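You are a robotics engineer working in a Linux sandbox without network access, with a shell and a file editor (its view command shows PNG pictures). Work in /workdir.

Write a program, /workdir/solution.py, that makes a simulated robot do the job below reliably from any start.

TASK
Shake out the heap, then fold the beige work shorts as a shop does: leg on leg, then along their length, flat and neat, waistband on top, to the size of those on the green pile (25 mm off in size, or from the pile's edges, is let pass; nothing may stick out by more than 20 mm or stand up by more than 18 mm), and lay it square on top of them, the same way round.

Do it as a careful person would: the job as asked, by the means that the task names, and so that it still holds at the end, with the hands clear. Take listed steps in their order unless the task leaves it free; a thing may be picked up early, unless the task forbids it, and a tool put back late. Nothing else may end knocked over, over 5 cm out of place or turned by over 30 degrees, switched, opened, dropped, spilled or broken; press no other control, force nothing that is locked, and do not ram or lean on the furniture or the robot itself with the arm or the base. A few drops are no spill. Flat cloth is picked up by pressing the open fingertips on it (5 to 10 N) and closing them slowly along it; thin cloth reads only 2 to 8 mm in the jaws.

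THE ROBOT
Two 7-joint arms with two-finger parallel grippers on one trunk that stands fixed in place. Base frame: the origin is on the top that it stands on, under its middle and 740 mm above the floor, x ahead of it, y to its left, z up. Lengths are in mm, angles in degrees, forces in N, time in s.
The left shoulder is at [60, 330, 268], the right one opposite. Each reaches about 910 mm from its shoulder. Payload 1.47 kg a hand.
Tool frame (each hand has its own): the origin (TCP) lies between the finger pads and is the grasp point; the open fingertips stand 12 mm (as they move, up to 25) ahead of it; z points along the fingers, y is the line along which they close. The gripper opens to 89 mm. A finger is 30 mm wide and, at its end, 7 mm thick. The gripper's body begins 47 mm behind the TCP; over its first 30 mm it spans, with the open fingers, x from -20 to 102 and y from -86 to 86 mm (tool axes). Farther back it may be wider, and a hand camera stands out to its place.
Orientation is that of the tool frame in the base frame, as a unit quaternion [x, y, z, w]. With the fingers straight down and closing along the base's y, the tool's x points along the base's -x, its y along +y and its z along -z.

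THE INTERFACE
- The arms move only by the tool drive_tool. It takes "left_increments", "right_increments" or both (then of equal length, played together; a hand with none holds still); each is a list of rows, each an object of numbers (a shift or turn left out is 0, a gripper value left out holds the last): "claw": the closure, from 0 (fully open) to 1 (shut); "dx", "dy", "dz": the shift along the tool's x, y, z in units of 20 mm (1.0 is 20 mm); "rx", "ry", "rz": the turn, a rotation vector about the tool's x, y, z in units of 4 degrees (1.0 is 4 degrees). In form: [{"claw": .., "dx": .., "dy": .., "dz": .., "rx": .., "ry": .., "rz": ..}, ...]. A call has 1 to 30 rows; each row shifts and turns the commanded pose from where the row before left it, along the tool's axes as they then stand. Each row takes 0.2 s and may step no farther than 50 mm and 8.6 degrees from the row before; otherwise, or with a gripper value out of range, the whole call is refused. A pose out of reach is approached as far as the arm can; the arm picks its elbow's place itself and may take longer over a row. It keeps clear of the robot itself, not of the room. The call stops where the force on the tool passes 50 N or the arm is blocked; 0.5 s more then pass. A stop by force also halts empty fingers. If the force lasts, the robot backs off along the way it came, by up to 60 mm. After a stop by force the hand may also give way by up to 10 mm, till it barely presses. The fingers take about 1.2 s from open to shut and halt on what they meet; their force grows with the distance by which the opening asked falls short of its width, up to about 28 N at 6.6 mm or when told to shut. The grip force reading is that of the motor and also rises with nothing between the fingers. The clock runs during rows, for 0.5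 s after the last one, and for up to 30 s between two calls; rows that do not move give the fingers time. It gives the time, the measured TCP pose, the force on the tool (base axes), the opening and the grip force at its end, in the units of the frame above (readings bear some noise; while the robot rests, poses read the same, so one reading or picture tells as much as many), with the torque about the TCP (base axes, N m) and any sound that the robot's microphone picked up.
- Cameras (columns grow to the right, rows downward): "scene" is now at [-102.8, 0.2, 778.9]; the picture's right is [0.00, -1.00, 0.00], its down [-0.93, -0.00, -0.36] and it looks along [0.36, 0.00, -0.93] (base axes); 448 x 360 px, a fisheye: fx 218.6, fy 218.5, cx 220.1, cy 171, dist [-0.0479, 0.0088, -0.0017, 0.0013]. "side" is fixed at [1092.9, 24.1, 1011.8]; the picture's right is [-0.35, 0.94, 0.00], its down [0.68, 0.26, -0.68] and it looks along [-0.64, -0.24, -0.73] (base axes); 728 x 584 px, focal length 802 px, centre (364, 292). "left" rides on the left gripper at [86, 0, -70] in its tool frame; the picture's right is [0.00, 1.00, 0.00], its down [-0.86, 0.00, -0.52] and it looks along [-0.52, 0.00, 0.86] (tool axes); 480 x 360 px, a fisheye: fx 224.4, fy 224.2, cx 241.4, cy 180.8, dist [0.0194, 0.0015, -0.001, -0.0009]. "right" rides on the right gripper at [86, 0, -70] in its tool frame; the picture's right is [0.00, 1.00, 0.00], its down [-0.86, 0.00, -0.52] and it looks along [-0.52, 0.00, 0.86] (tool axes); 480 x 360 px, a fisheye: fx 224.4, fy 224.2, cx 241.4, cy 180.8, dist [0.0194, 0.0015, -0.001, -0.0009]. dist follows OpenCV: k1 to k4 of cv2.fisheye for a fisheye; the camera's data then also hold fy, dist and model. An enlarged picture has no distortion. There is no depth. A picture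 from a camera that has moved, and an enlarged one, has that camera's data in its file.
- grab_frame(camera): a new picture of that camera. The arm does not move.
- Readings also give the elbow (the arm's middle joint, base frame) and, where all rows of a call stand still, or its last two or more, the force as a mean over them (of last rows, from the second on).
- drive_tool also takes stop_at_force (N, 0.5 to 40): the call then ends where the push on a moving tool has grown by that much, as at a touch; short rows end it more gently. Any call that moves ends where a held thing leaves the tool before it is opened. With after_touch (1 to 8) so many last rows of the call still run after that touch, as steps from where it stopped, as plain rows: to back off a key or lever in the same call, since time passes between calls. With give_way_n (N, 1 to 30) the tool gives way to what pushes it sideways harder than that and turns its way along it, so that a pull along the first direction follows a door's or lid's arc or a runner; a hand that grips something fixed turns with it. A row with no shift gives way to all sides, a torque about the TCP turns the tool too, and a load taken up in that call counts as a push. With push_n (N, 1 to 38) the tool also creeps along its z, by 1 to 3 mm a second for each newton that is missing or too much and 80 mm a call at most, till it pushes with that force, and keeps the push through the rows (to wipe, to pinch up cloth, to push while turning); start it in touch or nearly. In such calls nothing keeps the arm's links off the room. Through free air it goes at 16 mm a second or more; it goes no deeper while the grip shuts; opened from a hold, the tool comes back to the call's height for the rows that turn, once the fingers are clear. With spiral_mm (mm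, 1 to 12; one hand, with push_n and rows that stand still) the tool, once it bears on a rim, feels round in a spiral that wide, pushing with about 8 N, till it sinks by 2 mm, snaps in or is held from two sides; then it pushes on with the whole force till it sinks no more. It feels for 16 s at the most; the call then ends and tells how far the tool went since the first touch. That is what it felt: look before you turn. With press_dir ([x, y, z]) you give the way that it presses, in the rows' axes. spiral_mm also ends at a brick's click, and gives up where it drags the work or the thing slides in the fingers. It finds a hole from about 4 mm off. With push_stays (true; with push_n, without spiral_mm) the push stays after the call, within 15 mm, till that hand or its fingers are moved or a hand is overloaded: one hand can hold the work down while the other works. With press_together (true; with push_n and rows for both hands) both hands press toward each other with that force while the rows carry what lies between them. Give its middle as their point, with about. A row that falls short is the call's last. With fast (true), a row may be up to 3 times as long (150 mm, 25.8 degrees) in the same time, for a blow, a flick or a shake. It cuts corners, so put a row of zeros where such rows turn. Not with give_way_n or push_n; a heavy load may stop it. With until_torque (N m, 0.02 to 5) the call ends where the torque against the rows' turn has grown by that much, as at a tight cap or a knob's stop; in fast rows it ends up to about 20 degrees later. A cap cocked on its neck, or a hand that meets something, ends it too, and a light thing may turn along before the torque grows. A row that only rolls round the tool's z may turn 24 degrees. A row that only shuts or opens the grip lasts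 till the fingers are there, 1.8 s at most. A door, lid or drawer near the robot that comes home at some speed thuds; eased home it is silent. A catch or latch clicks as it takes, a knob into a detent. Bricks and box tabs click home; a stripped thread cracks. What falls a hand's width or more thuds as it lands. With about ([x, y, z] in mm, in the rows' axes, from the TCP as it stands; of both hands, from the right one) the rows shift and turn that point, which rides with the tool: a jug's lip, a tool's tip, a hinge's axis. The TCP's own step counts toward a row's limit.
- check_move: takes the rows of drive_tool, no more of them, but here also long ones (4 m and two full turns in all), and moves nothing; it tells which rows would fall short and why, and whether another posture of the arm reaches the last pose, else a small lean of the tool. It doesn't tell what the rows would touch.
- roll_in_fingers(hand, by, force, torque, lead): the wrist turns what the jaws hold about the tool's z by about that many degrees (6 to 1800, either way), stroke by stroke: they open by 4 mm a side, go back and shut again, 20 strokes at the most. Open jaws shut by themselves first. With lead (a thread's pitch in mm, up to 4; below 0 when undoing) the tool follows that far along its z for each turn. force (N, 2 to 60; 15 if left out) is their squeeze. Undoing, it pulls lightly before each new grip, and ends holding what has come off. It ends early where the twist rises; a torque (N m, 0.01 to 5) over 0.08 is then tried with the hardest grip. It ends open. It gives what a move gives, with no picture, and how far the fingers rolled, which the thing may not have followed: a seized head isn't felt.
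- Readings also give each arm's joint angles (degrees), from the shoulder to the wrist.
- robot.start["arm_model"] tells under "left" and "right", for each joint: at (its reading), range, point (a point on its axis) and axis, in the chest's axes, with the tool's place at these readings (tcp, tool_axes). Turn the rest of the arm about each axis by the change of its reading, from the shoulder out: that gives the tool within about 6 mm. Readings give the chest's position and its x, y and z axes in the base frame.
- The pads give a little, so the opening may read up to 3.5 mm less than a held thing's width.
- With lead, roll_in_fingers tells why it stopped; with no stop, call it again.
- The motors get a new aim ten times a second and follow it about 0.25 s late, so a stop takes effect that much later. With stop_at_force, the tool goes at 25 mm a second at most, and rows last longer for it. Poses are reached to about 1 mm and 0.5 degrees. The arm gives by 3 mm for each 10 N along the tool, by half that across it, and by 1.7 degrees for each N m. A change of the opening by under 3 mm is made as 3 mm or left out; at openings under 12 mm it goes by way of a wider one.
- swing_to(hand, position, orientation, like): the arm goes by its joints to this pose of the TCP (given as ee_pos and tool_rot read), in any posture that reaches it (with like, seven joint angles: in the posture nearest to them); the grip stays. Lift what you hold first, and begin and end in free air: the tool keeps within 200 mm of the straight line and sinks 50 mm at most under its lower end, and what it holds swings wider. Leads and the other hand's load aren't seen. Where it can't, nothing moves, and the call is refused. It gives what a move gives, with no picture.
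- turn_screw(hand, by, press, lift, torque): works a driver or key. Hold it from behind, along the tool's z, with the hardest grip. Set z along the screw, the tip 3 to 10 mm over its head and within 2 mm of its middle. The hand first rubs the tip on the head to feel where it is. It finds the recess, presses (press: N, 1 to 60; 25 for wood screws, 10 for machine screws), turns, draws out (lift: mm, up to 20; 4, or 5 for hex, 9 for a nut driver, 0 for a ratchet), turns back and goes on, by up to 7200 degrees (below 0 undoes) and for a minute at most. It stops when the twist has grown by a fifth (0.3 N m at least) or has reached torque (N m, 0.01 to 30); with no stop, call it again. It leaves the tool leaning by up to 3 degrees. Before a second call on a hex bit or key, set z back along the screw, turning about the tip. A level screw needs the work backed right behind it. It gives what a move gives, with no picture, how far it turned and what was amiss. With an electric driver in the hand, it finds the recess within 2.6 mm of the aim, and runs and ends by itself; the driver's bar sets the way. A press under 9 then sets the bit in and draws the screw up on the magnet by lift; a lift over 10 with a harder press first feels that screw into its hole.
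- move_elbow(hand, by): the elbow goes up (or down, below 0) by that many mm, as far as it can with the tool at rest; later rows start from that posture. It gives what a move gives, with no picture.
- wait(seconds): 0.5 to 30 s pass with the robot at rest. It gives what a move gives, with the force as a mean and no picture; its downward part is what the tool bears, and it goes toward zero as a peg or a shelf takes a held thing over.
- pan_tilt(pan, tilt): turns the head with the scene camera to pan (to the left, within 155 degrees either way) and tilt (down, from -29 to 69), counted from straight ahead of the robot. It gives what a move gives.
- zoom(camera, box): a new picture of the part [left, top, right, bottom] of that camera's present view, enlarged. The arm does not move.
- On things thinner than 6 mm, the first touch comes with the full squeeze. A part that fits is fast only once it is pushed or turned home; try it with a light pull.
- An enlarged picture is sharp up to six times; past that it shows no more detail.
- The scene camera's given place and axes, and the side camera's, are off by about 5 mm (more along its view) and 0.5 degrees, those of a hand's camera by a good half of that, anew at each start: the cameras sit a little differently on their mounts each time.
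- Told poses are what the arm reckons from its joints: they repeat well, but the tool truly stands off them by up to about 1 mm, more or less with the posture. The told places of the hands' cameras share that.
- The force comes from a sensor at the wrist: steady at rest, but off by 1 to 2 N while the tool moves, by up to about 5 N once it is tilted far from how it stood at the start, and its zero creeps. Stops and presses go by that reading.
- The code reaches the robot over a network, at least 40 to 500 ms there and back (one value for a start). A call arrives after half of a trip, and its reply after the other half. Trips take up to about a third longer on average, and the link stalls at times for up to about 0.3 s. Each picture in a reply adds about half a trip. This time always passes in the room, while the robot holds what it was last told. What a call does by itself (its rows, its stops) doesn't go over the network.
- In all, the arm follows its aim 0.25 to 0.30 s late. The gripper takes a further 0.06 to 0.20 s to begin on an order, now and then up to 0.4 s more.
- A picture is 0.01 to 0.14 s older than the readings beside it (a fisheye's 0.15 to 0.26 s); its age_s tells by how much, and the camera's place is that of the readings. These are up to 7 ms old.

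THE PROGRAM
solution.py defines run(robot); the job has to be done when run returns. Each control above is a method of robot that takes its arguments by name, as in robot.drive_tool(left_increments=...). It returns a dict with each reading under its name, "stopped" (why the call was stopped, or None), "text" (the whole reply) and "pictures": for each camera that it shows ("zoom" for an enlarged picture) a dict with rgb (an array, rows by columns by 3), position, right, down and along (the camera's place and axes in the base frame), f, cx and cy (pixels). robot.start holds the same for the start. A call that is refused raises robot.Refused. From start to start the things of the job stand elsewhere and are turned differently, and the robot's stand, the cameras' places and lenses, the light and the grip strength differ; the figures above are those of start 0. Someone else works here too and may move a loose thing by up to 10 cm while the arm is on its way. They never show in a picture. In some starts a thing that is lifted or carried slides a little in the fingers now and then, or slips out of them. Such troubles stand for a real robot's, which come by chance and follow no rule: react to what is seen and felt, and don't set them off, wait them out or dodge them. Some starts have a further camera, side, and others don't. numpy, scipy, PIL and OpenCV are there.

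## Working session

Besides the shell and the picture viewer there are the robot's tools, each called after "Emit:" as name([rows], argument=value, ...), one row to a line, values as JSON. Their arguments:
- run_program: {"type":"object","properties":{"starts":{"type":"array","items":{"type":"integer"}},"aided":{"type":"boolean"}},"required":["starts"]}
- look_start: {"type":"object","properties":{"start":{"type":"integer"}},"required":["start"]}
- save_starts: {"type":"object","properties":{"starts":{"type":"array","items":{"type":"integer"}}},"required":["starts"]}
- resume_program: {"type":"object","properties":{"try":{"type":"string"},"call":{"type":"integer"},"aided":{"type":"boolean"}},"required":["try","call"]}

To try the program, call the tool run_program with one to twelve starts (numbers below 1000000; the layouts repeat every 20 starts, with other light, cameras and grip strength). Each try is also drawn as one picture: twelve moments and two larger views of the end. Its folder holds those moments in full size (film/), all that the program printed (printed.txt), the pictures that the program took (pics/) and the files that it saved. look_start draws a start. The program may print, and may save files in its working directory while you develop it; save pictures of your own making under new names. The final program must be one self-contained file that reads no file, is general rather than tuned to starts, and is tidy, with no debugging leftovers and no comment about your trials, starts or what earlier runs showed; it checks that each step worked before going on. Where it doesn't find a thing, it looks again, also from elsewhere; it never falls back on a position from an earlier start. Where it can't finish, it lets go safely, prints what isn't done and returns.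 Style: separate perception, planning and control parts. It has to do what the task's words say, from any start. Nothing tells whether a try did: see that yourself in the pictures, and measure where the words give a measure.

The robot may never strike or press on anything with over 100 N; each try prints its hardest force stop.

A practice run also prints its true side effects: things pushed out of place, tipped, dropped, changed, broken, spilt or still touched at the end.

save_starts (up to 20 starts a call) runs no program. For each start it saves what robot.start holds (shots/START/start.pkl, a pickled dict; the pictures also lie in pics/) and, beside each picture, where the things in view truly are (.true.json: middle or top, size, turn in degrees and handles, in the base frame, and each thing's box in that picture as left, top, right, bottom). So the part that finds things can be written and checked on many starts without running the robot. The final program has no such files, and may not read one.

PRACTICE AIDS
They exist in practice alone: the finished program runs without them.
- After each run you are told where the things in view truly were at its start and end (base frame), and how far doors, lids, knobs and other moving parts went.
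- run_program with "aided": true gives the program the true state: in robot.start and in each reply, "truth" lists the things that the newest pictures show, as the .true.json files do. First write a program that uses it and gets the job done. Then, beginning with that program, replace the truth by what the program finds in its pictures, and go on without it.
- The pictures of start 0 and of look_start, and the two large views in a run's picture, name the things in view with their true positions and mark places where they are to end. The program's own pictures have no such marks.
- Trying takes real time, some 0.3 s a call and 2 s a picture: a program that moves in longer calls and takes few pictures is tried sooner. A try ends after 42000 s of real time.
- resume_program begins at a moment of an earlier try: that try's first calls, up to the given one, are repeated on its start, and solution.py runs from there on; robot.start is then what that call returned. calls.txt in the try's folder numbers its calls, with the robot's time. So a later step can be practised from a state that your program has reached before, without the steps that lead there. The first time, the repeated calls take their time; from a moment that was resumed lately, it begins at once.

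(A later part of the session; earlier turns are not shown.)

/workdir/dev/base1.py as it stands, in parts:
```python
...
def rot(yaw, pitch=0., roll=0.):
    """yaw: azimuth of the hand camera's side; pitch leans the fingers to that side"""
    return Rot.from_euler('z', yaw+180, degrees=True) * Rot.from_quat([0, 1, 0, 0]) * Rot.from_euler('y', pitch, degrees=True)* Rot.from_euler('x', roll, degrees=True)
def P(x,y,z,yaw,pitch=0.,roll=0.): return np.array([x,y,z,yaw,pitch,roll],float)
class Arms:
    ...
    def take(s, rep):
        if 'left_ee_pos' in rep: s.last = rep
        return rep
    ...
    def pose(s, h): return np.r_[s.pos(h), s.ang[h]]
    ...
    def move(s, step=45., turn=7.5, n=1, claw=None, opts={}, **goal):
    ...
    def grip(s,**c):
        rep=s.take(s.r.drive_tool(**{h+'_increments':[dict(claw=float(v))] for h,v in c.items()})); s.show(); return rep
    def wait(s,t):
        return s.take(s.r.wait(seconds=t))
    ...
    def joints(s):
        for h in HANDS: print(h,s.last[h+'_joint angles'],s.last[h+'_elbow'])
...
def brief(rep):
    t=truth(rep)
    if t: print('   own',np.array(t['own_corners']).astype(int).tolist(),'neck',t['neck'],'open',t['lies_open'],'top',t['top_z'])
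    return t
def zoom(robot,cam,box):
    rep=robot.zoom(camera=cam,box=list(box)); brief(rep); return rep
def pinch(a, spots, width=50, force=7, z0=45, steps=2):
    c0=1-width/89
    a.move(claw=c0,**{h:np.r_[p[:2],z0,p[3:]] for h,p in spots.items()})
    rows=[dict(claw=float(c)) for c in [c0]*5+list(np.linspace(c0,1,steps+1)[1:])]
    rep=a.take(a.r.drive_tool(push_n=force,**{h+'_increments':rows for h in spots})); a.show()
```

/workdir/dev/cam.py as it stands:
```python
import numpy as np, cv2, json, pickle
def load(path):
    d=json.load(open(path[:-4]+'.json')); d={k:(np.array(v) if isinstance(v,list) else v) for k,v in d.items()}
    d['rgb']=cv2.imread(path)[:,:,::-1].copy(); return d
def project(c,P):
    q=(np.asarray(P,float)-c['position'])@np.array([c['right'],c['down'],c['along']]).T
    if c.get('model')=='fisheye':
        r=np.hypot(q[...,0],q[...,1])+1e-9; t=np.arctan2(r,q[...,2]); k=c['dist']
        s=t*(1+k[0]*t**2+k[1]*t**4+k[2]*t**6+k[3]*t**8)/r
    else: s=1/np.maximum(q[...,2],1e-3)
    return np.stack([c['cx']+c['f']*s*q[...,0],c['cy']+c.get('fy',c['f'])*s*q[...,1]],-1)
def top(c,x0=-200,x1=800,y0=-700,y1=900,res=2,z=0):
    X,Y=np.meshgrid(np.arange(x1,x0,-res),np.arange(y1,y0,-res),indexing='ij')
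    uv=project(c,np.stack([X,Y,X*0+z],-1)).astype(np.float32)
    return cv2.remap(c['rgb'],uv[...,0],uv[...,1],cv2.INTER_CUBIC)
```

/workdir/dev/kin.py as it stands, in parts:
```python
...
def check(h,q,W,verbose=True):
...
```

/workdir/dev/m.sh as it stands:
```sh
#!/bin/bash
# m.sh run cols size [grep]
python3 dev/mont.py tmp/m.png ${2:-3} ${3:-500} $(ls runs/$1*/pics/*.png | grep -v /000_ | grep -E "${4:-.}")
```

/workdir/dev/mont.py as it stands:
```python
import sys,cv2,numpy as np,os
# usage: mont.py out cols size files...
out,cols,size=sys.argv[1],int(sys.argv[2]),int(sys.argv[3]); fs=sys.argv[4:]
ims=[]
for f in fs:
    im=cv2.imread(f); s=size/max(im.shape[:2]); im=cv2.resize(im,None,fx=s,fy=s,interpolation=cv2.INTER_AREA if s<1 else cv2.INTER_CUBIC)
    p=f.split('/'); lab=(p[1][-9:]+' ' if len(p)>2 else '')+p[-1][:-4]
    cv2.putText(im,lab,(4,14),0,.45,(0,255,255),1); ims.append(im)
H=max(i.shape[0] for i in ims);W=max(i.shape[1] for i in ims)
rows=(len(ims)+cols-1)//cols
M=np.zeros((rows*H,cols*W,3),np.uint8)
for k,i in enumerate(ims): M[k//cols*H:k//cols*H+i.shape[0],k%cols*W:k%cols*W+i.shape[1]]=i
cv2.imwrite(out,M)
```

```bash
cd /workdir; python3 - <<'EOF'
import sys; sys.path.insert(0,'dev')
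from kin import *
q0=[10.7,-25.2,2,124.5,0.9,80.7,12.4]
H=[400,-250,330,0,0,0]
check('right',q0,[H,[320,-200,30,30,0,0],[400,-150,300,30,0,0],[430,-20,800,50,90,0],[430,-20,850,50,90,0],[430,-20,800,0,90,0],[430,-20,800,90,90,0],[430,-20,800,50,90,0],[380,-150,800,50,90,0],[400,-150,400,50,80,0],[430,0,120,50,80,0],[430,0,120,90,80,0],[430,0,120,20,80,0],[430,0,450,20,90,0],[430,0,450,90,90,0],[430,-200,600,50,60,0],[430,-200,560,50,0,0]])
print()
check('right',q0,[H,[500,-250,560,90,0,0],[500,-250,600,90,40,0],[600,-250,600,90,40,0],[600,-280,400,90,30,0],[200,-280,40,90,20,0],[200,-280,40,90,0,0]])
print()
check('right',q0,[H,[500,-250,650,30,60,0],[650,-250,650,30,60,0],[650,-250,400,30,30,0],[250,-250,40,30,0,0],[200,-250,40,0,-30,0]])
EOF
```

```text
r [320, -200, 30, 30, 0, 0] q [21, -7, 6, 165, 2, 22, -5] elb [71, -319, 565] wr [251, -232, 276] err 0 sill 220 lim 16 sv 0.27
r [400, -150, 300, 30, 0, 0] q [21, -18, 6, 124, 2, 75, -4] elb [18, -340, 562] wr [331, -183, 546] err 0 sill 228 lim 18 sv 0.34
r [430, -20, 800, 50, 90, 0] q [44, -24, -3, 97, 28, 20, -28] elb [10, -381, 557] wr [243, -185, 733] err 0 sill 215 lim 58 sv 0.27
r [430, -20, 850, 50, 90, 0] q [41, -18, -3, 83, 25, 28, -23] elb [30, -359, 562] wr [248, -189, 780] err 0 sill 247 lim 86 sv 0.28
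r [430, -20, 800, 0, 90, 0] q [-25, -33, 47, 85, -26, 39, 46] elb [-40, -241, 534] wr [183, -74, 746] err 0 sill 254 lim 83 sv 0.28
r [430, -20, 800, 90, 90, 0] q [106, -25, -59, 75, 47, 56, -58] elb [129, -414, 544] wr [365, -266, 759] err 0 sill 230 lim 69 sv 0.20
r [430, -20, 800, 50, 90, 0] q [54, -25, -10, 97, 18, 18, -21] elb [23, -396, 556] wr [250, -191, 729] err 0 sill 231 lim 76 sv 0.22
r [380, -150, 800, 50, 90, 0] q [52, -44, -15, 107, 17, 29, -25] elb [-32, -471, 513] wr [196, -318, 731] err 0 sill 178 lim 72 sv 0.31
r [400, -150, 400, 50, 80, 0] q [61, -68, -35, 171, 16, -7, -49] elb [-38, -568, 417] wr [194, -306, 393] err 0 sill 78 lim 10 sv 0.29
r [430, 0, 120, 50, 80, 0] q [151, -80, -120, 153, -19, -73, -70] elb [337, -433, 293] wr [216, -143, 137] err 0 sill 17 lim 6 sv 0.21
r [430, 0, 120, 90, 80, 0] q [114, -103, -112, 140, -54, 14, -63] elb [220, -565, 182] wr [362, -248, 128] err 0 sill 0 lim 13 sv 0.21
r [430, 0, 120, 20, 80, 0] q [169, -116, -98, 139, -21, -95, -106] elb [325, -329, 132] wr [177, -15, 187] err 67 sill 0 lim 0 sv 0.18
r [430, 0, 450, 20, 90, 0] q [157, -41, -71, 135, 48, -90, -67] elb [243, -353, 501] wr [174, -18, 420] err 85 sill 80 lim 0 sv 0.31
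r [430, 0, 450, 90, 90, 0] q [109, -63, -62, 136, 44, 19, -97] elb [183, -551, 423] wr [354, -246, 458] err 0 sill 61 lim 8 sv 0.23
r [430, -200, 600, 50, 60, 0] q [39, -44, -20, 118, 18, 53, -36] elb [-60, -451, 511] wr [238, -358, 670] err 0 sill 119 lim 43 sv 0.35
r [430, -200, 560, 50, 0, 0] q [38, 3, -20, 54, 1, 122, -32] elb [123, -303, 557] wr [357, -223, 806] err 0 sill 185 lim 56 sv 0.18

r [500, -250, 560, 90, 0, 0] q [11, 20, 0, 32, 0, 129, -80] elb [205, -303, 526] wr [421, -264, 800] err 5 sill 256 lim 35 sv 0.05
r [500, -250, 600, 90, 40, 0] q [-10, 41, 52, -3, 5, 135, -58] elb [280, -328, 468] wr [441, -434, 761] err 6 sill 210 lim 0 sv 0.01
r [600, -250, 600, 90, 40, 0] q [-16, 44, 66, 12, -7, 123, -57] elb [282, -344, 465] wr [514, -414, 719] err 48 sill 193 lim 15 sv 0.06
r [600, -280, 400, 90, 30, 0] q [-54, 25, 63, 76, 8, 89, -83] elb [183, -419, 523] wr [524, -410, 609] err 32 sill 188 lim 15 sv 0.04
r [200, -280, 40, 90, 20, 0] q [-23, -90, 62, 181, 79, 95, -126] elb [-191, -173, 295] wr [149, -249, 326] err 77 sill 115 lim 0 sv 0.17
r [200, -280, 40, 90, 0, 0] q [175, -116, -19, 175, -24, 175, 82] elb [345, -338, 184] wr [93, -281, 421] err 329 sill 21 lim 0 sv 0.19

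r [500, -250, 650, 30, 60, 0] q [26, -32, -15, 104, 14, 50, -25] elb [-34, -392, 543] wr [269, -346, 713] err 0 sill 222 lim 58 sv 0.37
r [650, -250, 650, 30, 60, 0] q [32, -2, -31, 78, 31, 52, -37] elb [102, -335, 562] wr [415, -332, 720] err 0 sill 236 lim 80 sv 0.24
r [650, -250, 400, 30, 30, 0] q [32, 3, -30, 96, 18, 55, -34] elb [124, -319, 558] wr [474, -302, 582] err 0 sill 284 lim 84 sv 0.25
r [250, -250, 40, 30, 0, 0] q [29, -31, -10, 181, -10, 30, -1] elb [-30, -389, 545] wr [185, -286, 288] err 3 sill 167 lim 0 sv 0.28
r [200, -250, 40, 0, -30, 0] q [31, -12, -13, 166, 8, 55, 13] elb [55, -346, 565] wr [259, -266, 290] err 0 sill 176 lim 2 sv 0.30
```

```bash
cd /workdir; python3 - <<'EOF'
import sys; sys.path.insert(0,'dev')
from cam import *
np.set_printoptions(precision=2,suppress=True)
for i in range(20):
    d=pickle.load(open(f'shots/{i}/start.pkl','rb')); t=json.load(open(f'shots/{i}/pics/000_scene.true.json'))['things'][0]
    s=''
    for c in ('scene','left','right'):
        p=d['pictures'][c]; im=cv2.GaussianBlur(p['rgb'].astype(np.float32),(0,0),1)+4
        def at(P):
            g=np.array([[a,b,0] for a in range(-40,41,10) for b in range(-40,41,10)])+P
            uv=project(p,g).round().astype(int); ok=(uv[:,0]>=0)&(uv[:,0]<im.shape[1])&(uv[:,1]>=0)&(uv[:,1]<im.shape[0])
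            if ok.sum()<20: return '     -      '
            v=np.median(im[uv[ok,1],uv[ok,0]],0); return '%5.2f %5.2f %3d'%(np.log(v[0]/v[1]),np.log(v[2]/v[1]),v[1])
        s+=' | '+c[0]+' c '+at(np.array(t['centre'])+[0,0,40])+' t '+at(np.array([380,80,0]))+(' g '+at(np.array([450,400,32])) if c!='right' else '')
    print('%2d'%i,s)
EOF
```

```text
 0  | s c  0.15 -0.36 127 t -0.25  0.24  78 g -0.19 -0.30 116 | l c  0.18 -0.36 113 t -0.25  0.25  71 g -0.18 -0.27 101 | r c  0.15 -0.38 108 t -0.25  0.23  67
 1  | s c  0.05 -0.06 229 t -0.20  0.19  65 g -0.19 -0.32  87 | l c  0.24 -0.43 109 t -0.18  0.19  79 g -0.12 -0.29 109 | r c  0.19 -0.39 116 t -0.22  0.21  86
 2  | s c  0.21 -0.41  93 t -0.23  0.23  84 g -0.19 -0.29 128 | l c  0.17 -0.39  90 t -0.29  0.25  80 g -0.23 -0.26 119 | r c  0.16 -0.37 110 t -0.27  0.26  93
 3  | s c  0.23 -0.40  88 t -0.19  0.23  76 g -0.13 -0.31 139 | l c  0.21 -0.44  85 t -0.22  0.21  72 g -0.15 -0.32 132 | r c  0.24 -0.48 123 t -0.18  0.13 101
 4  | s c  0.20 -0.40 117 t -0.19  0.19  78 g -0.14 -0.34 104 | l c  0.19 -0.43 109 t -0.22  0.20  74 g -0.12 -0.30 101 | r c  0.16 -0.37 104 t -0.24  0.23  69
 5  | s c  0.15 -0.38 104 t -0.21  0.18  81 g -0.12 -0.38 162 | l c  0.19 -0.40  62 t -0.20  0.19  47 g -0.08 -0.40 103 | r c  0.17 -0.42  96 t -0.23  0.18  74
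 6  | s c  0.19 -0.44 100 t -0.21  0.18  66 g -0.19 -0.35 104 | l c  0.20 -0.45  83 t -0.22  0.17  53 g -0.19 -0.34  87 | r c  0.18 -0.45  98 t -0.21  0.16  68
 7  | s c  0.23 -0.44 102 t -0.18  0.17  93 g -0.12 -0.35 139 | l c  0.18 -0.41 107 t -0.26  0.22  99 g -0.17 -0.27 152 | r c  0.18 -0.45  81 t -0.27  0.21  77
 8  | s c  0.16 -0.34  75 t -0.26  0.27  53 g -0.23 -0.24  88 | l c  0.20 -0.36  81 t -0.21  0.25  59 g -0.18 -0.26  99 | r c  0.21 -0.32 125 t -0.18  0.24  89
 9  | s c  0.18 -0.39  92 t -0.24  0.23  67 g -0.21 -0.26 107 | l c  0.18 -0.39 107 t -0.25  0.24  77 g -0.18 -0.25 134 | r c  0.13 -0.31 104 t -0.29  0.29  68
10  | s c  0.16 -0.37  95 t -0.25  0.23  68 g -0.14 -0.34 131 | l c  0.13 -0.40  83 t -0.28  0.22  57 g -0.16 -0.36 114 | r c  0.12 -0.36 108 t -0.30  0.23  74
11  | s c  0.15 -0.40 126 t -0.28  0.22  88 g -0.25 -0.30 119 | l c  0.15 -0.42  86 t -0.30  0.23  58 g -0.25 -0.28  80 | r c  0.13 -0.36 134 t -0.29  0.25  88
12  | s c  0.17 -0.36  93 t -0.29  0.24 103 g -0.21 -0.25 146 | l c  0.19 -0.40 111 t -0.26  0.20 120 g -0.17 -0.24 173 | r c  0.14 -0.36 129 t -0.30  0.22 122
13  | s c  0.19 -0.41 112 t -0.18  0.16 140 g -0.13 -0.27 188 | l c  0.18 -0.40  78 t -0.26  0.22  94 g -0.18 -0.26 134 | r c  0.20 -0.39  85 t -0.23  0.20 106
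14  | s c  0.23 -0.41 119 t -0.20  0.17 120 g -0.13 -0.29 185 | l c  0.24 -0.45  79 t -0.22  0.22  79 g -0.12 -0.26 144 | r c  0.18 -0.36 128 t -0.25  0.22 104
15  | s c  0.19 -0.40  97 t -0.17  0.14 109 g -0.10 -0.38 132 | l c  0.25 -0.45  93 t -0.12  0.10  98 g -0.04 -0.43 123 | r c  0.24 -0.42  89 t -0.13  0.11  99
16  | s c  0.18 -0.40  97 t -0.25  0.23  69 g -0.21 -0.30  97 | l c  0.08 -0.35 144 t -0.33  0.27 104 g -0.25 -0.21 149 | r c  0.14 -0.36 129 t -0.27  0.24  92
17  | s c  0.17 -0.36 103 t -0.27  0.27  86 g -0.24 -0.24 126 | l c  0.19 -0.40  89 t -0.26  0.26  72 g -0.21 -0.24 113 | r c  0.10 -0.32 133 t -0.32  0.29  97
18  | s c  0.16 -0.39 106 t -0.28  0.25  91 g -0.23 -0.26 135 | l c  0.16 -0.34 111 t -0.28  0.28  96 g -0.22 -0.22 149 | r c  0.09 -0.38 147 t -0.34  0.25 126
19  | s c  0.15 -0.38  95 t -0.29  0.25  75 g -0.23 -0.25 114 | l c  0.16 -0.43  97 t -0.30  0.22  79 g -0.22 -0.26 134 | r c  0.18 -0.39 127 t -0.24  0.22  99
```

```bash
cd /workdir; cat > dev/see1.py <<'EOF'
from scipy import ndimage as ndi
def project(c,Pt):
    q=(np.asarray(Pt,float)-c['position'])@np.array([c['right'],c['down'],c['along']]).T
    if c.get('model')=='fisheye':
        r=np.hypot(q[...,0],q[...,1])+1e-9; t=np.arctan2(r,q[...,2]); k=c['dist']
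        s=t*(1+k[0]*t**2+k[1]*t**4+k[2]*t**6+k[3]*t**8)/r
    else: s=1/np.maximum(q[...,2],1e-3)
    return np.stack([c['cx']+c['f']*s*q[...,0],c['cy']+c.get('fy',c['f'])*s*q[...,1]],-1)
GX,GY=np.meshgrid(np.arange(750,0,-2.),np.arange(750,-500,-2.),indexing='ij')
def top(c,z=0):
    uv=project(c,np.stack([GX,GY,GX*0+z],-1)).astype(np.float32)
    return cv2.remap(c['rgb'],uv[...,0],uv[...,1],cv2.INTER_CUBIC)
def beige(im):
    f=cv2.GaussianBlur(im.astype(np.float32),(0,0),1)+4
    u=np.log(f[...,0]/f[...,1]); v=np.log(f[...,2]/f[...,1])
    m=(u>0.0)&(u<0.36)&(u-v>0.27)&(v>-0.8)&(f[...,1]>25)&(GY<420)
    m=ndi.binary_opening(m,iterations=2); lab,n=ndi.label(m)
    if n==0: return m
    k=np.argmax(ndi.sum(m&(GX<570),lab,range(1,n+1)))+1
    return ndi.binary_fill_holes(lab==k)
NSAVE=[0]
def look(robot,cam,z=3):
    rep=robot.grab_frame(camera=cam); brief(rep); im=top(rep['pictures'][cam],z); m=beige(im)
    o=im[:,:,::-1].copy(); o[m^ndi.binary_erosion(m)]=(0,0,255); NSAVE[0]+=1; cv2.imwrite('top%02d.png'%NSAVE[0],o)
    return m
def ready(a):
    a.ang={'left':np.array([-180.,0,0]),'right':np.array([-180.,0,0])}
    a.move(left=P(400,250,380,-90),right=P(400,-250,380,-90))
    for h,y in (('left',250),('right',-250)):
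        a.take(a.r.swing_to(hand=h,position=[400,y,380],orientation=rot(0).as_quat().tolist(),like=[11,-25,2,118,1,87,12])); a.ang[h]=np.zeros(3)
    a.joints()
def tip(m,d,back=22):
    pts=np.c_[GX[m],GY[m]]; s=pts@d; t=pts[np.argmax(s)]
    near=pts[np.linalg.norm(pts-t,axis=1)<60]; u=near.mean(0)-t; u/=np.linalg.norm(u)
    return t+back*u,u
def fit_yaw(y,mid): return (y-mid+90)%180+mid-90
EOF
cat dev/base1.py dev/see1.py > solution.py; cat >> solution.py <<'EOF'
def shots(robot,cam=None):
    zoom(robot,'scene',[90,30,350,290]); robot.grab_frame(camera='side')
    if cam: robot.grab_frame(camera=cam)
def run(robot):
    first=abs(robot.start['left_ee_pos'][0]-527.9)<1
    a = Arms(robot); robot.pan_tilt(pan=0,tilt=40)
    ready(a)
    a.move(right=P(370,-200,420,0,15))
    m=look(robot,'right',20); zoom(robot,'right',[150,60,330,240])
    if first:
        a.move(right=P(312,-207,150,22))
        pinch(a,dict(right=P(312,-207,0,22)),width=36,z0=38)
    else:
        c=np.array([GX[m].mean(),GY[m].mean()]); print(c)
        a.move(right=P(*c,170,20),claw=.3)
        a.move(right=P(*c,45,20),step=20)
        a.grip(right=1)
    p=a.pose('right'); p[2]=200
    a.move(right=[p,P(430,0,850,50,90)],left=[P(400,300,380,-30),P(420,330,400,-60,45)])
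    a.wait(1); shots(robot,'left')
    a.move(right=[P(420,100,720,50,80),P(420,60,620,50,60),P(420,-300,300,50,10)],left=[P(420,330,400,-60,30),P(400,300,400,-30,15),P(400,120,400,0,15)],step=35)
    m=look(robot,'left'); shots(robot); zoom(robot,'left',[120,30,360,270])
    if first: return
    t,u=tip(m,np.array([0,1.])); yaw=fit_yaw(np.degrees(np.arctan2(u[1],u[0])),-30); print(t,u,yaw)
    a.move(left=P(*t,120,yaw))
    pinch(a,dict(left=P(*t,0,yaw)),width=55,z0=40)
    a.grip(right=0)
    a.move(left=[P(*t,200,yaw),P(430,0,880,-50,90)],right=[P(420,-300,400,30,10),P(420,-300,400,50,35)])
    a.wait(1); shots(robot,'right')
    a.move(left=[P(420,-120,760,-50,80),P(420,-100,660,-50,60),P(420,230,300,-50,10)],right=[P(420,-330,400,50,30),P(400,-330,400,30,15),P(400,-200,400,0,15)],step=35)
    m=look(robot,'right'); shots(robot); zoom(robot,'right',[120,30,360,270])
    t,u=tip(m,np.array([0,-1.])); yaw=fit_yaw(np.degrees(np.arctan2(u[1],u[0])),30); print(t,u,yaw)
    a.move(right=P(*t,120,yaw))
    pinch(a,dict(right=P(*t,0,yaw)),width=55,z0=40)
    a.move(right=[P(*t,150,yaw),P(420,-280,520,70,20)],left=[P(420,230,350,-50,10),P(420,320,520,-70,20)])
    a.move(step=10,opts=dict(stop_at_force=5),left=P(420,480,520,-70,20))
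    a.wait(1); shots(robot); a.joints()
EOF
```

```text
(no output)
```

Emit:
run_program(starts=[0,1,4,5], aided=true)

```text
start 0: the program crashed; ended at 23 s after 16 calls; force stops 0; side effects: work shorts is still touched; picture: runs/008_start0/film.png
truly, at the start (base frame, mm): beige work shorts middle [409.0, -185.0, 30.0], its own corners (two of the hem, then the upper outer ends) [[458.0, -198.0, 1.0], [464.0, -87.0, 1.0], [350.0, -54.0, 4.0], [312.0, -192.0, 3.0]], the middle of its top edge [394.0, -102.0, 1.0], 19% lying open
truly, at the end (base frame, mm): beige work shorts middle [406.0, -190.0, 44.0], its own corners (two of the hem, then the upper outer ends) [[457.0, -199.0, 1.0], [461.0, -81.0, 2.0], [342.0, -61.0, 4.0], [315.0, -186.0, 194.0]], the middle of its top edge [302.0, -154.0, 7.0], 22% lying open; folded green shorts middle [455.0, 492.0, 24.0], turned 93.0 degrees; folded green shorts middle [463.0, 492.0, 8.0], turned 90.0 degrees
 1.14705654e-01])}
t=4.7 r=3 L [400, 250, 380] F[0.0, 0.1, 0.2] w88.8 g0 R [400, -250, 380] F[0.7, -0.3, -0.5] w88.8 g0
left [10.1, -24.1, 2.5, 115.3, 0.9, 88.6, 12.3] [-10.9, 339.9, 557.2]
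right [10.4, -23.9, 2.1, 115.3, 0.9, 88.7, 12.2] [-10.0, -341.0, 557.2]
t=10.8 r=7 L [400, 250, 380] F[-0.4, -0.2, -0.1] w88.8 g0 R [370, -200, 420] F[0.4, -0.5, -0.4] w88.8 g0
   own [[458, -198, 1], [464, -87, 1], [350, -54, 4], [312, -192, 3]] neck [394.0, -102.0, 1.0] open 0.19 top 111.0
   own [[458, -198, 1], [464, -87, 1], [350, -54, 4], [312, -192, 3]] neck [394.0, -102.0, 1.0] open 0.19 top 111.0
t=13.2 r=10 L [400, 250, 380] F[-0.3, -0.2, -0.1] w88.8 g0 R [312, -207, 150] F[-0.2, 0.1, -0.3] w88.8 g0
t=14.6 r=14 L [400, 250, 380] F[-0.3, -0.3, -0.1] w88.8 g0 R [312, -207, 38] F[0.4, 0.2, -0.2] w36.0 g0
t=18.5 r=51 L [400, 250, 380] F[-0.3, 0.0, -0.1] w88.8 g0 R [314, -206, 28] F[0.9, 0.2, 6.7] w2.9 g28
STOPPED stopped in row 8 (right hand): the arm was blocked (forearm on something outside); the commanded pose is now the measured one
t=20.5 r=80 L [401, 303, 381] F[0.2, -0.4, 0.4] w88.8 g0 R [320, -194, 232] F[0.6, 0.1, -0.8] w2.3 g28
   own [[457, -199, 1], [461, -81, 2], [342, -61, 4], [315, -186, 194]] neck [302.0, -154.0, 7.0] open 0.22 top 213.0
Traceback (most recent call last):
  File "solution.py", line 141, in run
    a.move(right=[P(420,100,720,50,80),P(420,60,620,50,60),P(420,-300,300,50,10)],left=[P(420,330,400,-60,30),P(400,300,400,-30,15),P(400,120,400,0,15)],step=35)
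    ~~~~~~^^^^^^^^^^^^^^^^^^^^^^^^^^^^^^^^^^^^^^^^^^^^^^^^^^^^^^^^^^^^^^^^^^^^^^^^^^^^^^^^^^^^^^^^^^^^^^^^^^^^^^^^^^^^^^^^^^^^^^^^^^^^^^^^^^^^^^^^^^^^^^^^^^^^^^^
  File "solution.py", line 61, in move
    return s.play(paths, **opts)
           ~~~~~~^^^^^^^^^^^^^^^
  File "solution.py", line 39, in play
    rep = s.take(s.r.drive_tool(**{h + '_increments': s.rows(h, p[i:i + 30]) for h, p in paths.items()}, **kw))
                 ~~~~~~~~~~~~~~^^^^^^^^^^^^^^^^^^^^^^^^^^^^^^^^^^^^^^^^^^^^^^^^^^^^^^^^^^^^^^^^^^^^^^^^^^^^^^^
Refused: row 1 steps farther than a row can; nothing moved

start 1: the program crashed; ended at 30 s after 16 calls; force stops 0; side effects: work shorts is still touched; picture: runs/008_start1/film.png
truly, at the start (base frame, mm): beige work shorts middle [344.0, -260.0, 30.0], its own corners (two of the hem, then the upper outer ends) [[394.0, -266.0, 1.0], [384.0, -155.0, 1.0], [267.0, -138.0, 4.0], [248.0, -281.0, 3.0]], the middle of its top edge [317.0, -180.0, 1.0], 19% lying open
truly, at the end (base frame, mm): beige work shorts middle [361.0, -228.0, 127.0], its own corners (two of the hem, then the upper outer ends) [[398.0, -269.0, 2.0], [440.0, -161.0, 151.0], [400.0, -185.0, 133.0], [355.0, -161.0, 1.0]], the middle of its top edge [301.0, -202.0, 69.0], 15% lying open; folded green shorts middle [385.0, 450.0, 24.0], turned 85.0 degrees; folded green shorts middle [392.0, 445.0, 8.0], turned 82.0 degrees
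, 2.2, 115.4, 1.0, 88.5, 12.1] [-11.1, -341.1, 556.9]
t=12.4 r=8 L [400, 250, 380] F[-0.1, 0.3, 0.0] w88.8 g0 R [370, -200, 420] F[0.3, 0.3, -0.1] w88.8 g0
   own [[394, -266, 1], [384, -155, 1], [267, -138, 4], [248, -281, 3]] neck [317.0, -180.0, 1.0] open 0.19 top 111.0
   own [[394, -266, 1], [384, -155, 1], [267, -138, 4], [248, -281, 3]] neck [317.0, -180.0, 1.0] open 0.19 top 111.0
[ 348.63093146 -241.20052724]
t=16.1 r=12 L [400, 250, 380] F[0.0, 0.3, 0.0] w88.8 g0 R [347, -242, 169] F[-0.3, -0.2, 0.0] w61.9 g0
SHORT right [ 348.63093146 -241.20052724   45.           20.            0.
    0.        ] 5.7 0.7 ["right joints allow a turn about the tool's z of: [220.0, -180.0]"]
t=18.5 r=24 L [400, 250, 380] F[-0.1, 0.3, -0.1] w88.8 g0 R [351, -242, 50] F[-0.7, -1.9, 10.9] w63.6 g4
t=21.5 r=85 L [400, 250, 380] F[-0.2, 0.2, 0.0] w88.8 g0 R [352, -240, 51] F[-0.2, 3.0, 13.1] w13.9 g24
STOPPED stopped in row 9 (right hand): the arm was blocked (forearm on something outside); the commanded pose is now the measured one
t=25.1 r=162 L [403, 305, 383] F[-0.1, -0.1, 0.0] w88.8 g0 R [364, -205, 294] F[-0.1, 0.6, -1.1] w11.3 g17
   own [[398, -269, 2], [440, -160, 151], [400, -185, 133], [355, -161, 1]] neck [301.0, -201.0, 69.0] open 0.15 top 307.0
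Traceback (most recent call last):
  File "solution.py", line 141, in run
    a.move(right=[P(420,100,720,50,80),P(420,60,620,50,60),P(420,-300,300,50,10)],left=[P(420,330,400,-60,30),P(400,300,400,-30,15),P(400,120,400,0,15)],step=35)
    ~~~~~~^^^^^^^^^^^^^^^^^^^^^^^^^^^^^^^^^^^^^^^^^^^^^^^^^^^^^^^^^^^^^^^^^^^^^^^^^^^^^^^^^^^^^^^^^^^^^^^^^^^^^^^^^^^^^^^^^^^^^^^^^^^^^^^^^^^^^^^^^^^^^^^^^^^^^^^
  File "solution.py", line 61, in move
    return s.play(paths, **opts)
           ~~~~~~^^^^^^^^^^^^^^^
  File "solution.py", line 39, in play
    rep = s.take(s.r.drive_tool(**{h + '_increments': s.rows(h, p[i:i + 30]) for h, p in paths.items()}, **kw))
                 ~~~~~~~~~~~~~~^^^^^^^^^^^^^^^^^^^^^^^^^^^^^^^^^^^^^^^^^^^^^^^^^^^^^^^^^^^^^^^^^^^^^^^^^^^^^^^
Refused: row 1 steps farther than a row can; nothing moved

start 4: the program crashed; ended at 40 s after 21 calls; force stops 0; side effects: work shorts is still touched; picture: runs/008_start4/film.png
truly, at the start (base frame, mm): beige work shorts middle [516.0, -269.0, 30.0], its own corners (two of the hem, then the upper outer ends) [[565.0, -280.0, 1.0], [564.0, -168.0, 1.0], [449.0, -142.0, 4.0], [419.0, -283.0, 3.0]], the middle of its top edge [495.0, -188.0, 1.0], 19% lying open
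truly, at the end (base frame, mm): beige work shorts middle [427.0, -62.0, 218.0], its own corners (two of the hem, then the upper outer ends) [[515.0, -10.0, 6.0], [496.0, -36.0, 325.0], [332.0, -78.0, 127.0], [409.0, -76.0, 8.0]], the middle of its top edge [436.0, -129.0, 65.0], 14% lying open
0, 380] F[0.3, 0.1, 0.2] w88.8 g0 R [527, -256, 171] F[0.1, -0.1, 0.2] w62.0 g0
SHORT right [ 525.6170811  -256.15727968   45.           20.            0.
    0.        ] 5.9 0.5 ["right joints allow a turn about the tool's z of: [230.0, -200.0]"]
t=19.0 r=23 L [400, 250, 380] F[0.2, 0.2, 0.4] w88.8 g0 R [527, -256, 51] F[-0.5, -1.6, 9.0] w63.2 g3
t=22.1 r=87 L [400, 250, 380] F[0.4, 0.2, 0.2] w88.8 g0 R [529, -254, 51] F[1.4, 1.8, 9.6] w11.6 g26
SHORT right [430.   0. 850.  50.  90.   0.] 6.5 0.6 ["left joints allow a turn about the tool's z of: [170.0, -270.0]", "right joints allow a turn about the tool's z of: [210.0, -200.0]"]
t=27.3 r=180 L [420, 330, 399] F[0.6, 0.0, -1.2] w88.8 g0 R [431, -1, 844] F[0.0, 0.3, -1.9] w9.6 g20
   own [[500, -25, 375], [537, 79, 768], [475, 109, 711], [443, 57, 456]] neck [389.0, 8.0, 608.0] open 0.09 top 907.0
STOPPED stopped in row 17 (right hand): the arm was blocked (forearm on something outside); the commanded pose is now the measured one
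t=36.6 r=260 L [400, 232, 400] F[0.0, -0.6, -0.3] w88.8 g0 R [420, -70, 494] F[0.1, -0.1, -2.2] w2.8 g13
   own [[511, 2, 7], [497, -36, 326], [336, -86, 126], [412, -77, 8]] neck [447.0, -126.0, 66.0] open 0.14 top 510.0
   own [[526, -36, 6], [498, -38, 326], [329, -63, 129], [404, -68, 8]] neck [417.0, -127.0, 65.0] open 0.14 top 510.0
   own [[525, -31, 6], [499, -39, 326], [330, -65, 128], [407, -73, 7]] neck [424.0, -130.0, 65.0] open 0.14 top 510.0
[478.81589312 -11.96811077] [-0.05382304 -0.99855049] -93.08532391564668
Traceback (most recent call last):
  File "solution.py", line 145, in run
    a.move(left=P(*t,120,yaw))
    ~~~~~~^^^^^^^^^^^^^^^^^^^^
  File "solution.py", line 61, in move
    return s.play(paths, **opts)
           ~~~~~~^^^^^^^^^^^^^^^
  File "solution.py", line 39, in play
    rep = s.take(s.r.drive_tool(**{h + '_increments': s.rows(h, p[i:i + 30]) for h, p in paths.items()}, **kw))
                 ~~~~~~~~~~~~~~^^^^^^^^^^^^^^^^^^^^^^^^^^^^^^^^^^^^^^^^^^^^^^^^^^^^^^^^^^^^^^^^^^^^^^^^^^^^^^^
Refused: row 1 steps farther than a row can; nothing moved

start 5: the program crashed; ended at 30 s after 21 calls; force stops 0; side effects: work shorts is still touched; picture: runs/008_start5/film.png
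truly, at the start (base frame, mm): beige work shorts middle [480.0, -251.0, 30.0], its own corners (two of the hem, then the upper outer ends) [[523.0, -277.0, 1.0], [560.0, -172.0, 1.0], [460.0, -109.0, 4.0], [385.0, -231.0, 3.0]], the middle of its top edge [489.0, -167.0, 1.0], 19% lying open
truly, at the end (base frame, mm): beige work shorts middle [415.0, -53.0, 330.0], its own corners (two of the hem, then the upper outer ends) [[481.0, -34.0, 34.0], [523.0, 19.0, 427.0], [476.0, 26.0, 387.0], [389.0, -29.0, 140.0]], the middle of its top edge [461.0, -42.0, 302.0], 12% lying open; folded green shorts middle [486.0, 466.0, 24.0], turned 90.0 degrees
1] w88.8 g0 R [370, -200, 420] F[0.1, -0.2, -0.2] w88.8 g0
   own [[523, -277, 1], [560, -172, 1], [460, -109, 4], [385, -231, 3]] neck [489.0, -167.0, 1.0] open 0.19 top 111.0
   own [[523, -277, 1], [560, -172, 1], [460, -109, 4], [385, -231, 3]] neck [489.0, -167.0, 1.0] open 0.19 top 111.0
[ 491.73004508 -235.93476531]
t=12.9 r=10 L [400, 250, 380] F[0.0, 0.0, 0.3] w88.8 g0 R [493, -235, 170] F[0.1, 0.2, -0.1] w61.9 g0
t=14.9 r=20 L [400, 250, 380] F[-0.1, -0.1, 0.3] w88.8 g0 R [494, -236, 48] F[-0.4, -0.9, 7.4] w63.1 g2
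t=17.3 r=62 L [400, 250, 380] F[-0.1, -0.1, 0.1] w88.8 g0 R [494, -233, 49] F[0.6, 3.1, 8.5] w15.1 g28
t=22.4 r=172 L [420, 330, 400] F[0.7, 0.3, 0.7] w88.8 g0 R [430, 0, 845] F[-0.2, -1.1, -2.7] w13.2 g22
   own [[512, 20, 361], [546, 34, 819], [538, 77, 782], [425, 42, 462]] neck [470.0, 76.0, 635.0] open 0.12 top 922.0
STOPPED stopped in row 16 (right hand): the arm was blocked (forearm on something outside); the commanded pose is now the measured one
t=28.9 r=254 L [400, 244, 400] F[0.1, -0.4, 0.4] w88.8 g0 R [420, -49, 518] F[0.3, -1.0, -2.5] w12.7 g22
   own [[488, -89, 33], [522, 15, 425], [476, 24, 386], [395, -56, 138]] neck [462.0, -51.0, 301.0] open 0.13 top 552.0
   own [[481, -42, 33], [524, 22, 427], [472, 29, 387], [391, -34, 140]] neck [460.0, -41.0, 302.0] open 0.12 top 552.0
   own [[479, -5, 39], [522, 5, 426], [476, 25, 387], [387, -16, 142]] neck [460.0, -37.0, 303.0] open 0.11 top 553.0
[ 458.36913083 -127.56178786] [ 0.19859686 -0.98008127] -78.54508102200414
Traceback (most recent call last):
  File "solution.py", line 145, in run
    a.move(left=P(*t,120,yaw))
    ~~~~~~^^^^^^^^^^^^^^^^^^^^
  File "solution.py", line 61, in move
    return s.play(paths, **opts)
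           ~~~~~~^^^^^^^^^^^^^^^
  File "solution.py", line 39, in play
    rep = s.take(s.r.drive_tool(**{h + '_increments': s.rows(h, p[i:i + 30]) for h, p in paths.items()}, **kw))
                 ~~~~~~~~~~~~~~^^^^^^^^^^^^^^^^^^^^^^^^^^^^^^^^^^^^^^^^^^^^^^^^^^^^^^^^^^^^^^^^^^^^^^^^^^^^^^^
Refused: row 1 steps farther than a row can; nothing moved
```

```bash
cd /workdir; for s in 0 1 4 5; do stat -c '%y %n' runs/008_start$s/solution.py runs/008_start$s/pics/000_scene.png runs/008_start$s/printed.txt runs/008_start$s/film.png; done; dev/m.sh 008_start4 4 400
```

```text
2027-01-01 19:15:05.357714981 +0000 runs/008_start0/solution.py
1970-01-01 00:00:00.000000000 +0000 runs/008_start0/pics/000_scene.png
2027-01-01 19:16:53.983558520 +0000 runs/008_start0/printed.txt
1970-01-01 00:00:00.000000000 +0000 runs/008_start0/film.png
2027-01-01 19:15:04.605097770 +0000 runs/008_start1/solution.py
1970-01-01 00:00:00.000000000 +0000 runs/008_start1/pics/000_scene.png
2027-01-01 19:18:28.003563015 +0000 runs/008_start1/printed.txt
1970-01-01 00:00:00.000000000 +0000 runs/008_start1/film.png
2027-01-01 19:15:04.483055668 +0000 runs/008_start4/solution.py
1970-01-01 00:00:00.000000000 +0000 runs/008_start4/pics/000_scene.png
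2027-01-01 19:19:49.907566931 +0000 runs/008_start4/printed.txt
1970-01-01 00:00:00.000000000 +0000 runs/008_start4/film.png
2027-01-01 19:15:04.962912663 +0000 runs/008_start5/solution.py
1970-01-01 00:00:00.000000000 +0000 runs/008_start5/pics/000_scene.png
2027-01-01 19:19:29.891565974 +0000 runs/008_start5/printed.txt
1970-01-01 00:00:00.000000000 +0000 runs/008_start5/film.png
```

View /workdir/tmp/m.png

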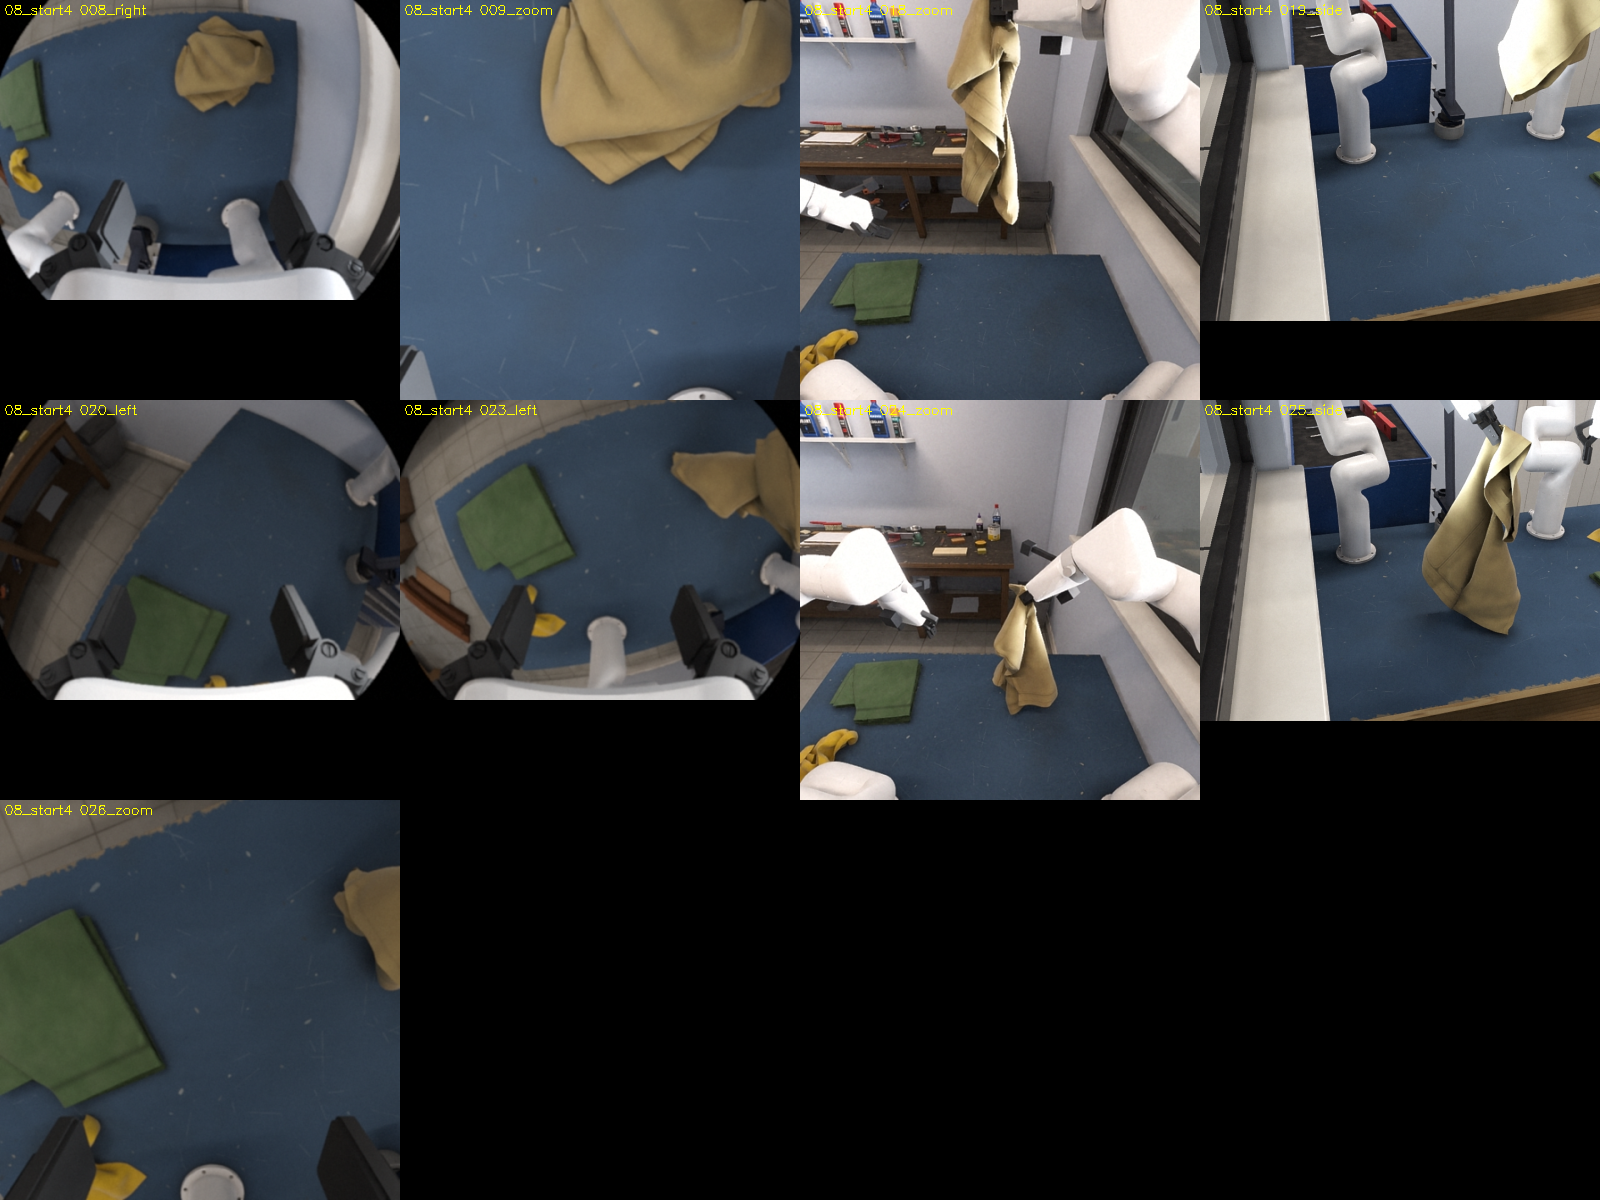

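```bash
cd /workdir; python3 - <<'EOF'
import sys; sys.path.insert(0,'dev')
from kin import *
q0=[10.4, -23.9, 2.1, 115.3, 0.9, 88.7, 12.2]
H=[400,-250,380,0,0,0]
check('right',q0,[H,[370,-200,420,0,15,0],[312,-207,150,22,0,0],[312,-207,28,22,0,0],[312,-207,200,22,0,0],[320,-194,240,24,6,0],[328,-180,285,26,12,0]])
print()
check('right',q0,[H,[370,-200,420,0,15,0],[526,-256,170,20,0,0],[526,-256,50,20,0,0],[526,-256,200,20,0,0],[430,0,850,50,90,0],[420,100,720,50,80,0],[420,60,620,50,60,0],[420,-70,500,50,42,0],[420,-100,480,50,38,0]])
EOF
python3 dev/mont.py tmp/m.png 2 728 runs/008_start4/pics/025_side.png runs/008_start5/pics/*_side.png runs/008_start0/film/11*.png
```

```text
r [370, -200, 420, 0, 15, 0] q [12, -37, 9, 122, 0, 81, 21] elb [-73, -350, 533] wr [237, -226, 639] err 0 sill 220 lim 59 sv 0.45
r [312, -207, 150, 22, 0, 0] q [21, -33, 5, 160, 4, 53, 1] elb [-49, -366, 542] wr [242, -236, 396] err 0 sill 202 lim 21 sv 0.47
r [312, -207, 28, 22, 0, 0] q [20, -9, 7, 167, 3, 21, 2] elb [64, -321, 565] wr [242, -237, 274] err 0 sill 217 lim 14 sv 0.27
r [312, -207, 200, 22, 0, 0] q [21, -37, 5, 154, 3, 63, 1] elb [-69, -373, 532] wr [242, -236, 446] err 0 sill 210 lim 14 sv 0.36
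r [320, -194, 240, 24, 6, 0] q [22, -42, 5, 152, 4, 64, 0] elb [-88, -383, 520] wr [227, -235, 477] err 0 sill 193 lim 29 sv 0.50
r [328, -180, 285, 26, 12, 0] q [23, -45, 5, 148, 4, 65, 0] elb [-99, -391, 511] wr [214, -234, 510] err 0 sill 180 lim 33 sv 0.50

r [370, -200, 420, 0, 15, 0] q [12, -37, 9, 122, 0, 81, 21] elb [-73, -350, 533] wr [237, -226, 639] err 0 sill 220 lim 59 sv 0.45
r [526, -256, 170, 20, 0, 0] q [12, 4, -3, 122, 0, 54, -11] elb [132, -317, 556] wr [450, -267, 416] err 0 sill 200 lim 52 sv 0.43
r [526, -256, 50, 20, 0, 0] q [11, 17, -2, 128, 1, 35, -12] elb [193, -305, 532] wr [450, -266, 296] err 0 sill 188 lim 53 sv 0.40
r [526, -256, 200, 20, 0, 0] q [12, 2, -3, 119, 0, 59, -11] elb [122, -319, 558] wr [450, -267, 446] err 0 sill 189 lim 54 sv 0.41
r [430, 0, 850, 50, 90, 0] q [34, -16, 4, 81, 27, 27, -23] elb [33, -344, 564] wr [248, -170, 779] err 0 sill 218 lim 58 sv 0.27
r [420, 100, 720, 50, 80, 0] q [29, -16, 18, 97, 15, 19, -10] elb [25, -331, 563] wr [245, -87, 689] err 0 sill 260 lim 84 sv 0.23
r [420, 60, 620, 50, 60, 0] q [29, -21, 13, 103, 16, 38, -13] elb [5, -347, 560] wr [245, -121, 679] err 0 sill 253 lim 78 sv 0.26
r [420, -70, 500, 50, 42, 0] q [29, -32, 1, 119, 17, 54, -25] elb [-37, -383, 544] wr [256, -214, 637] err 0 sill 222 lim 62 sv 0.36
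r [420, -100, 480, 50, 38, 0] q [28, -33, -2, 121, 16, 58, -28] elb [-41, -386, 541] wr [261, -234, 633] err 0 sill 219 lim 60 sv 0.43
```

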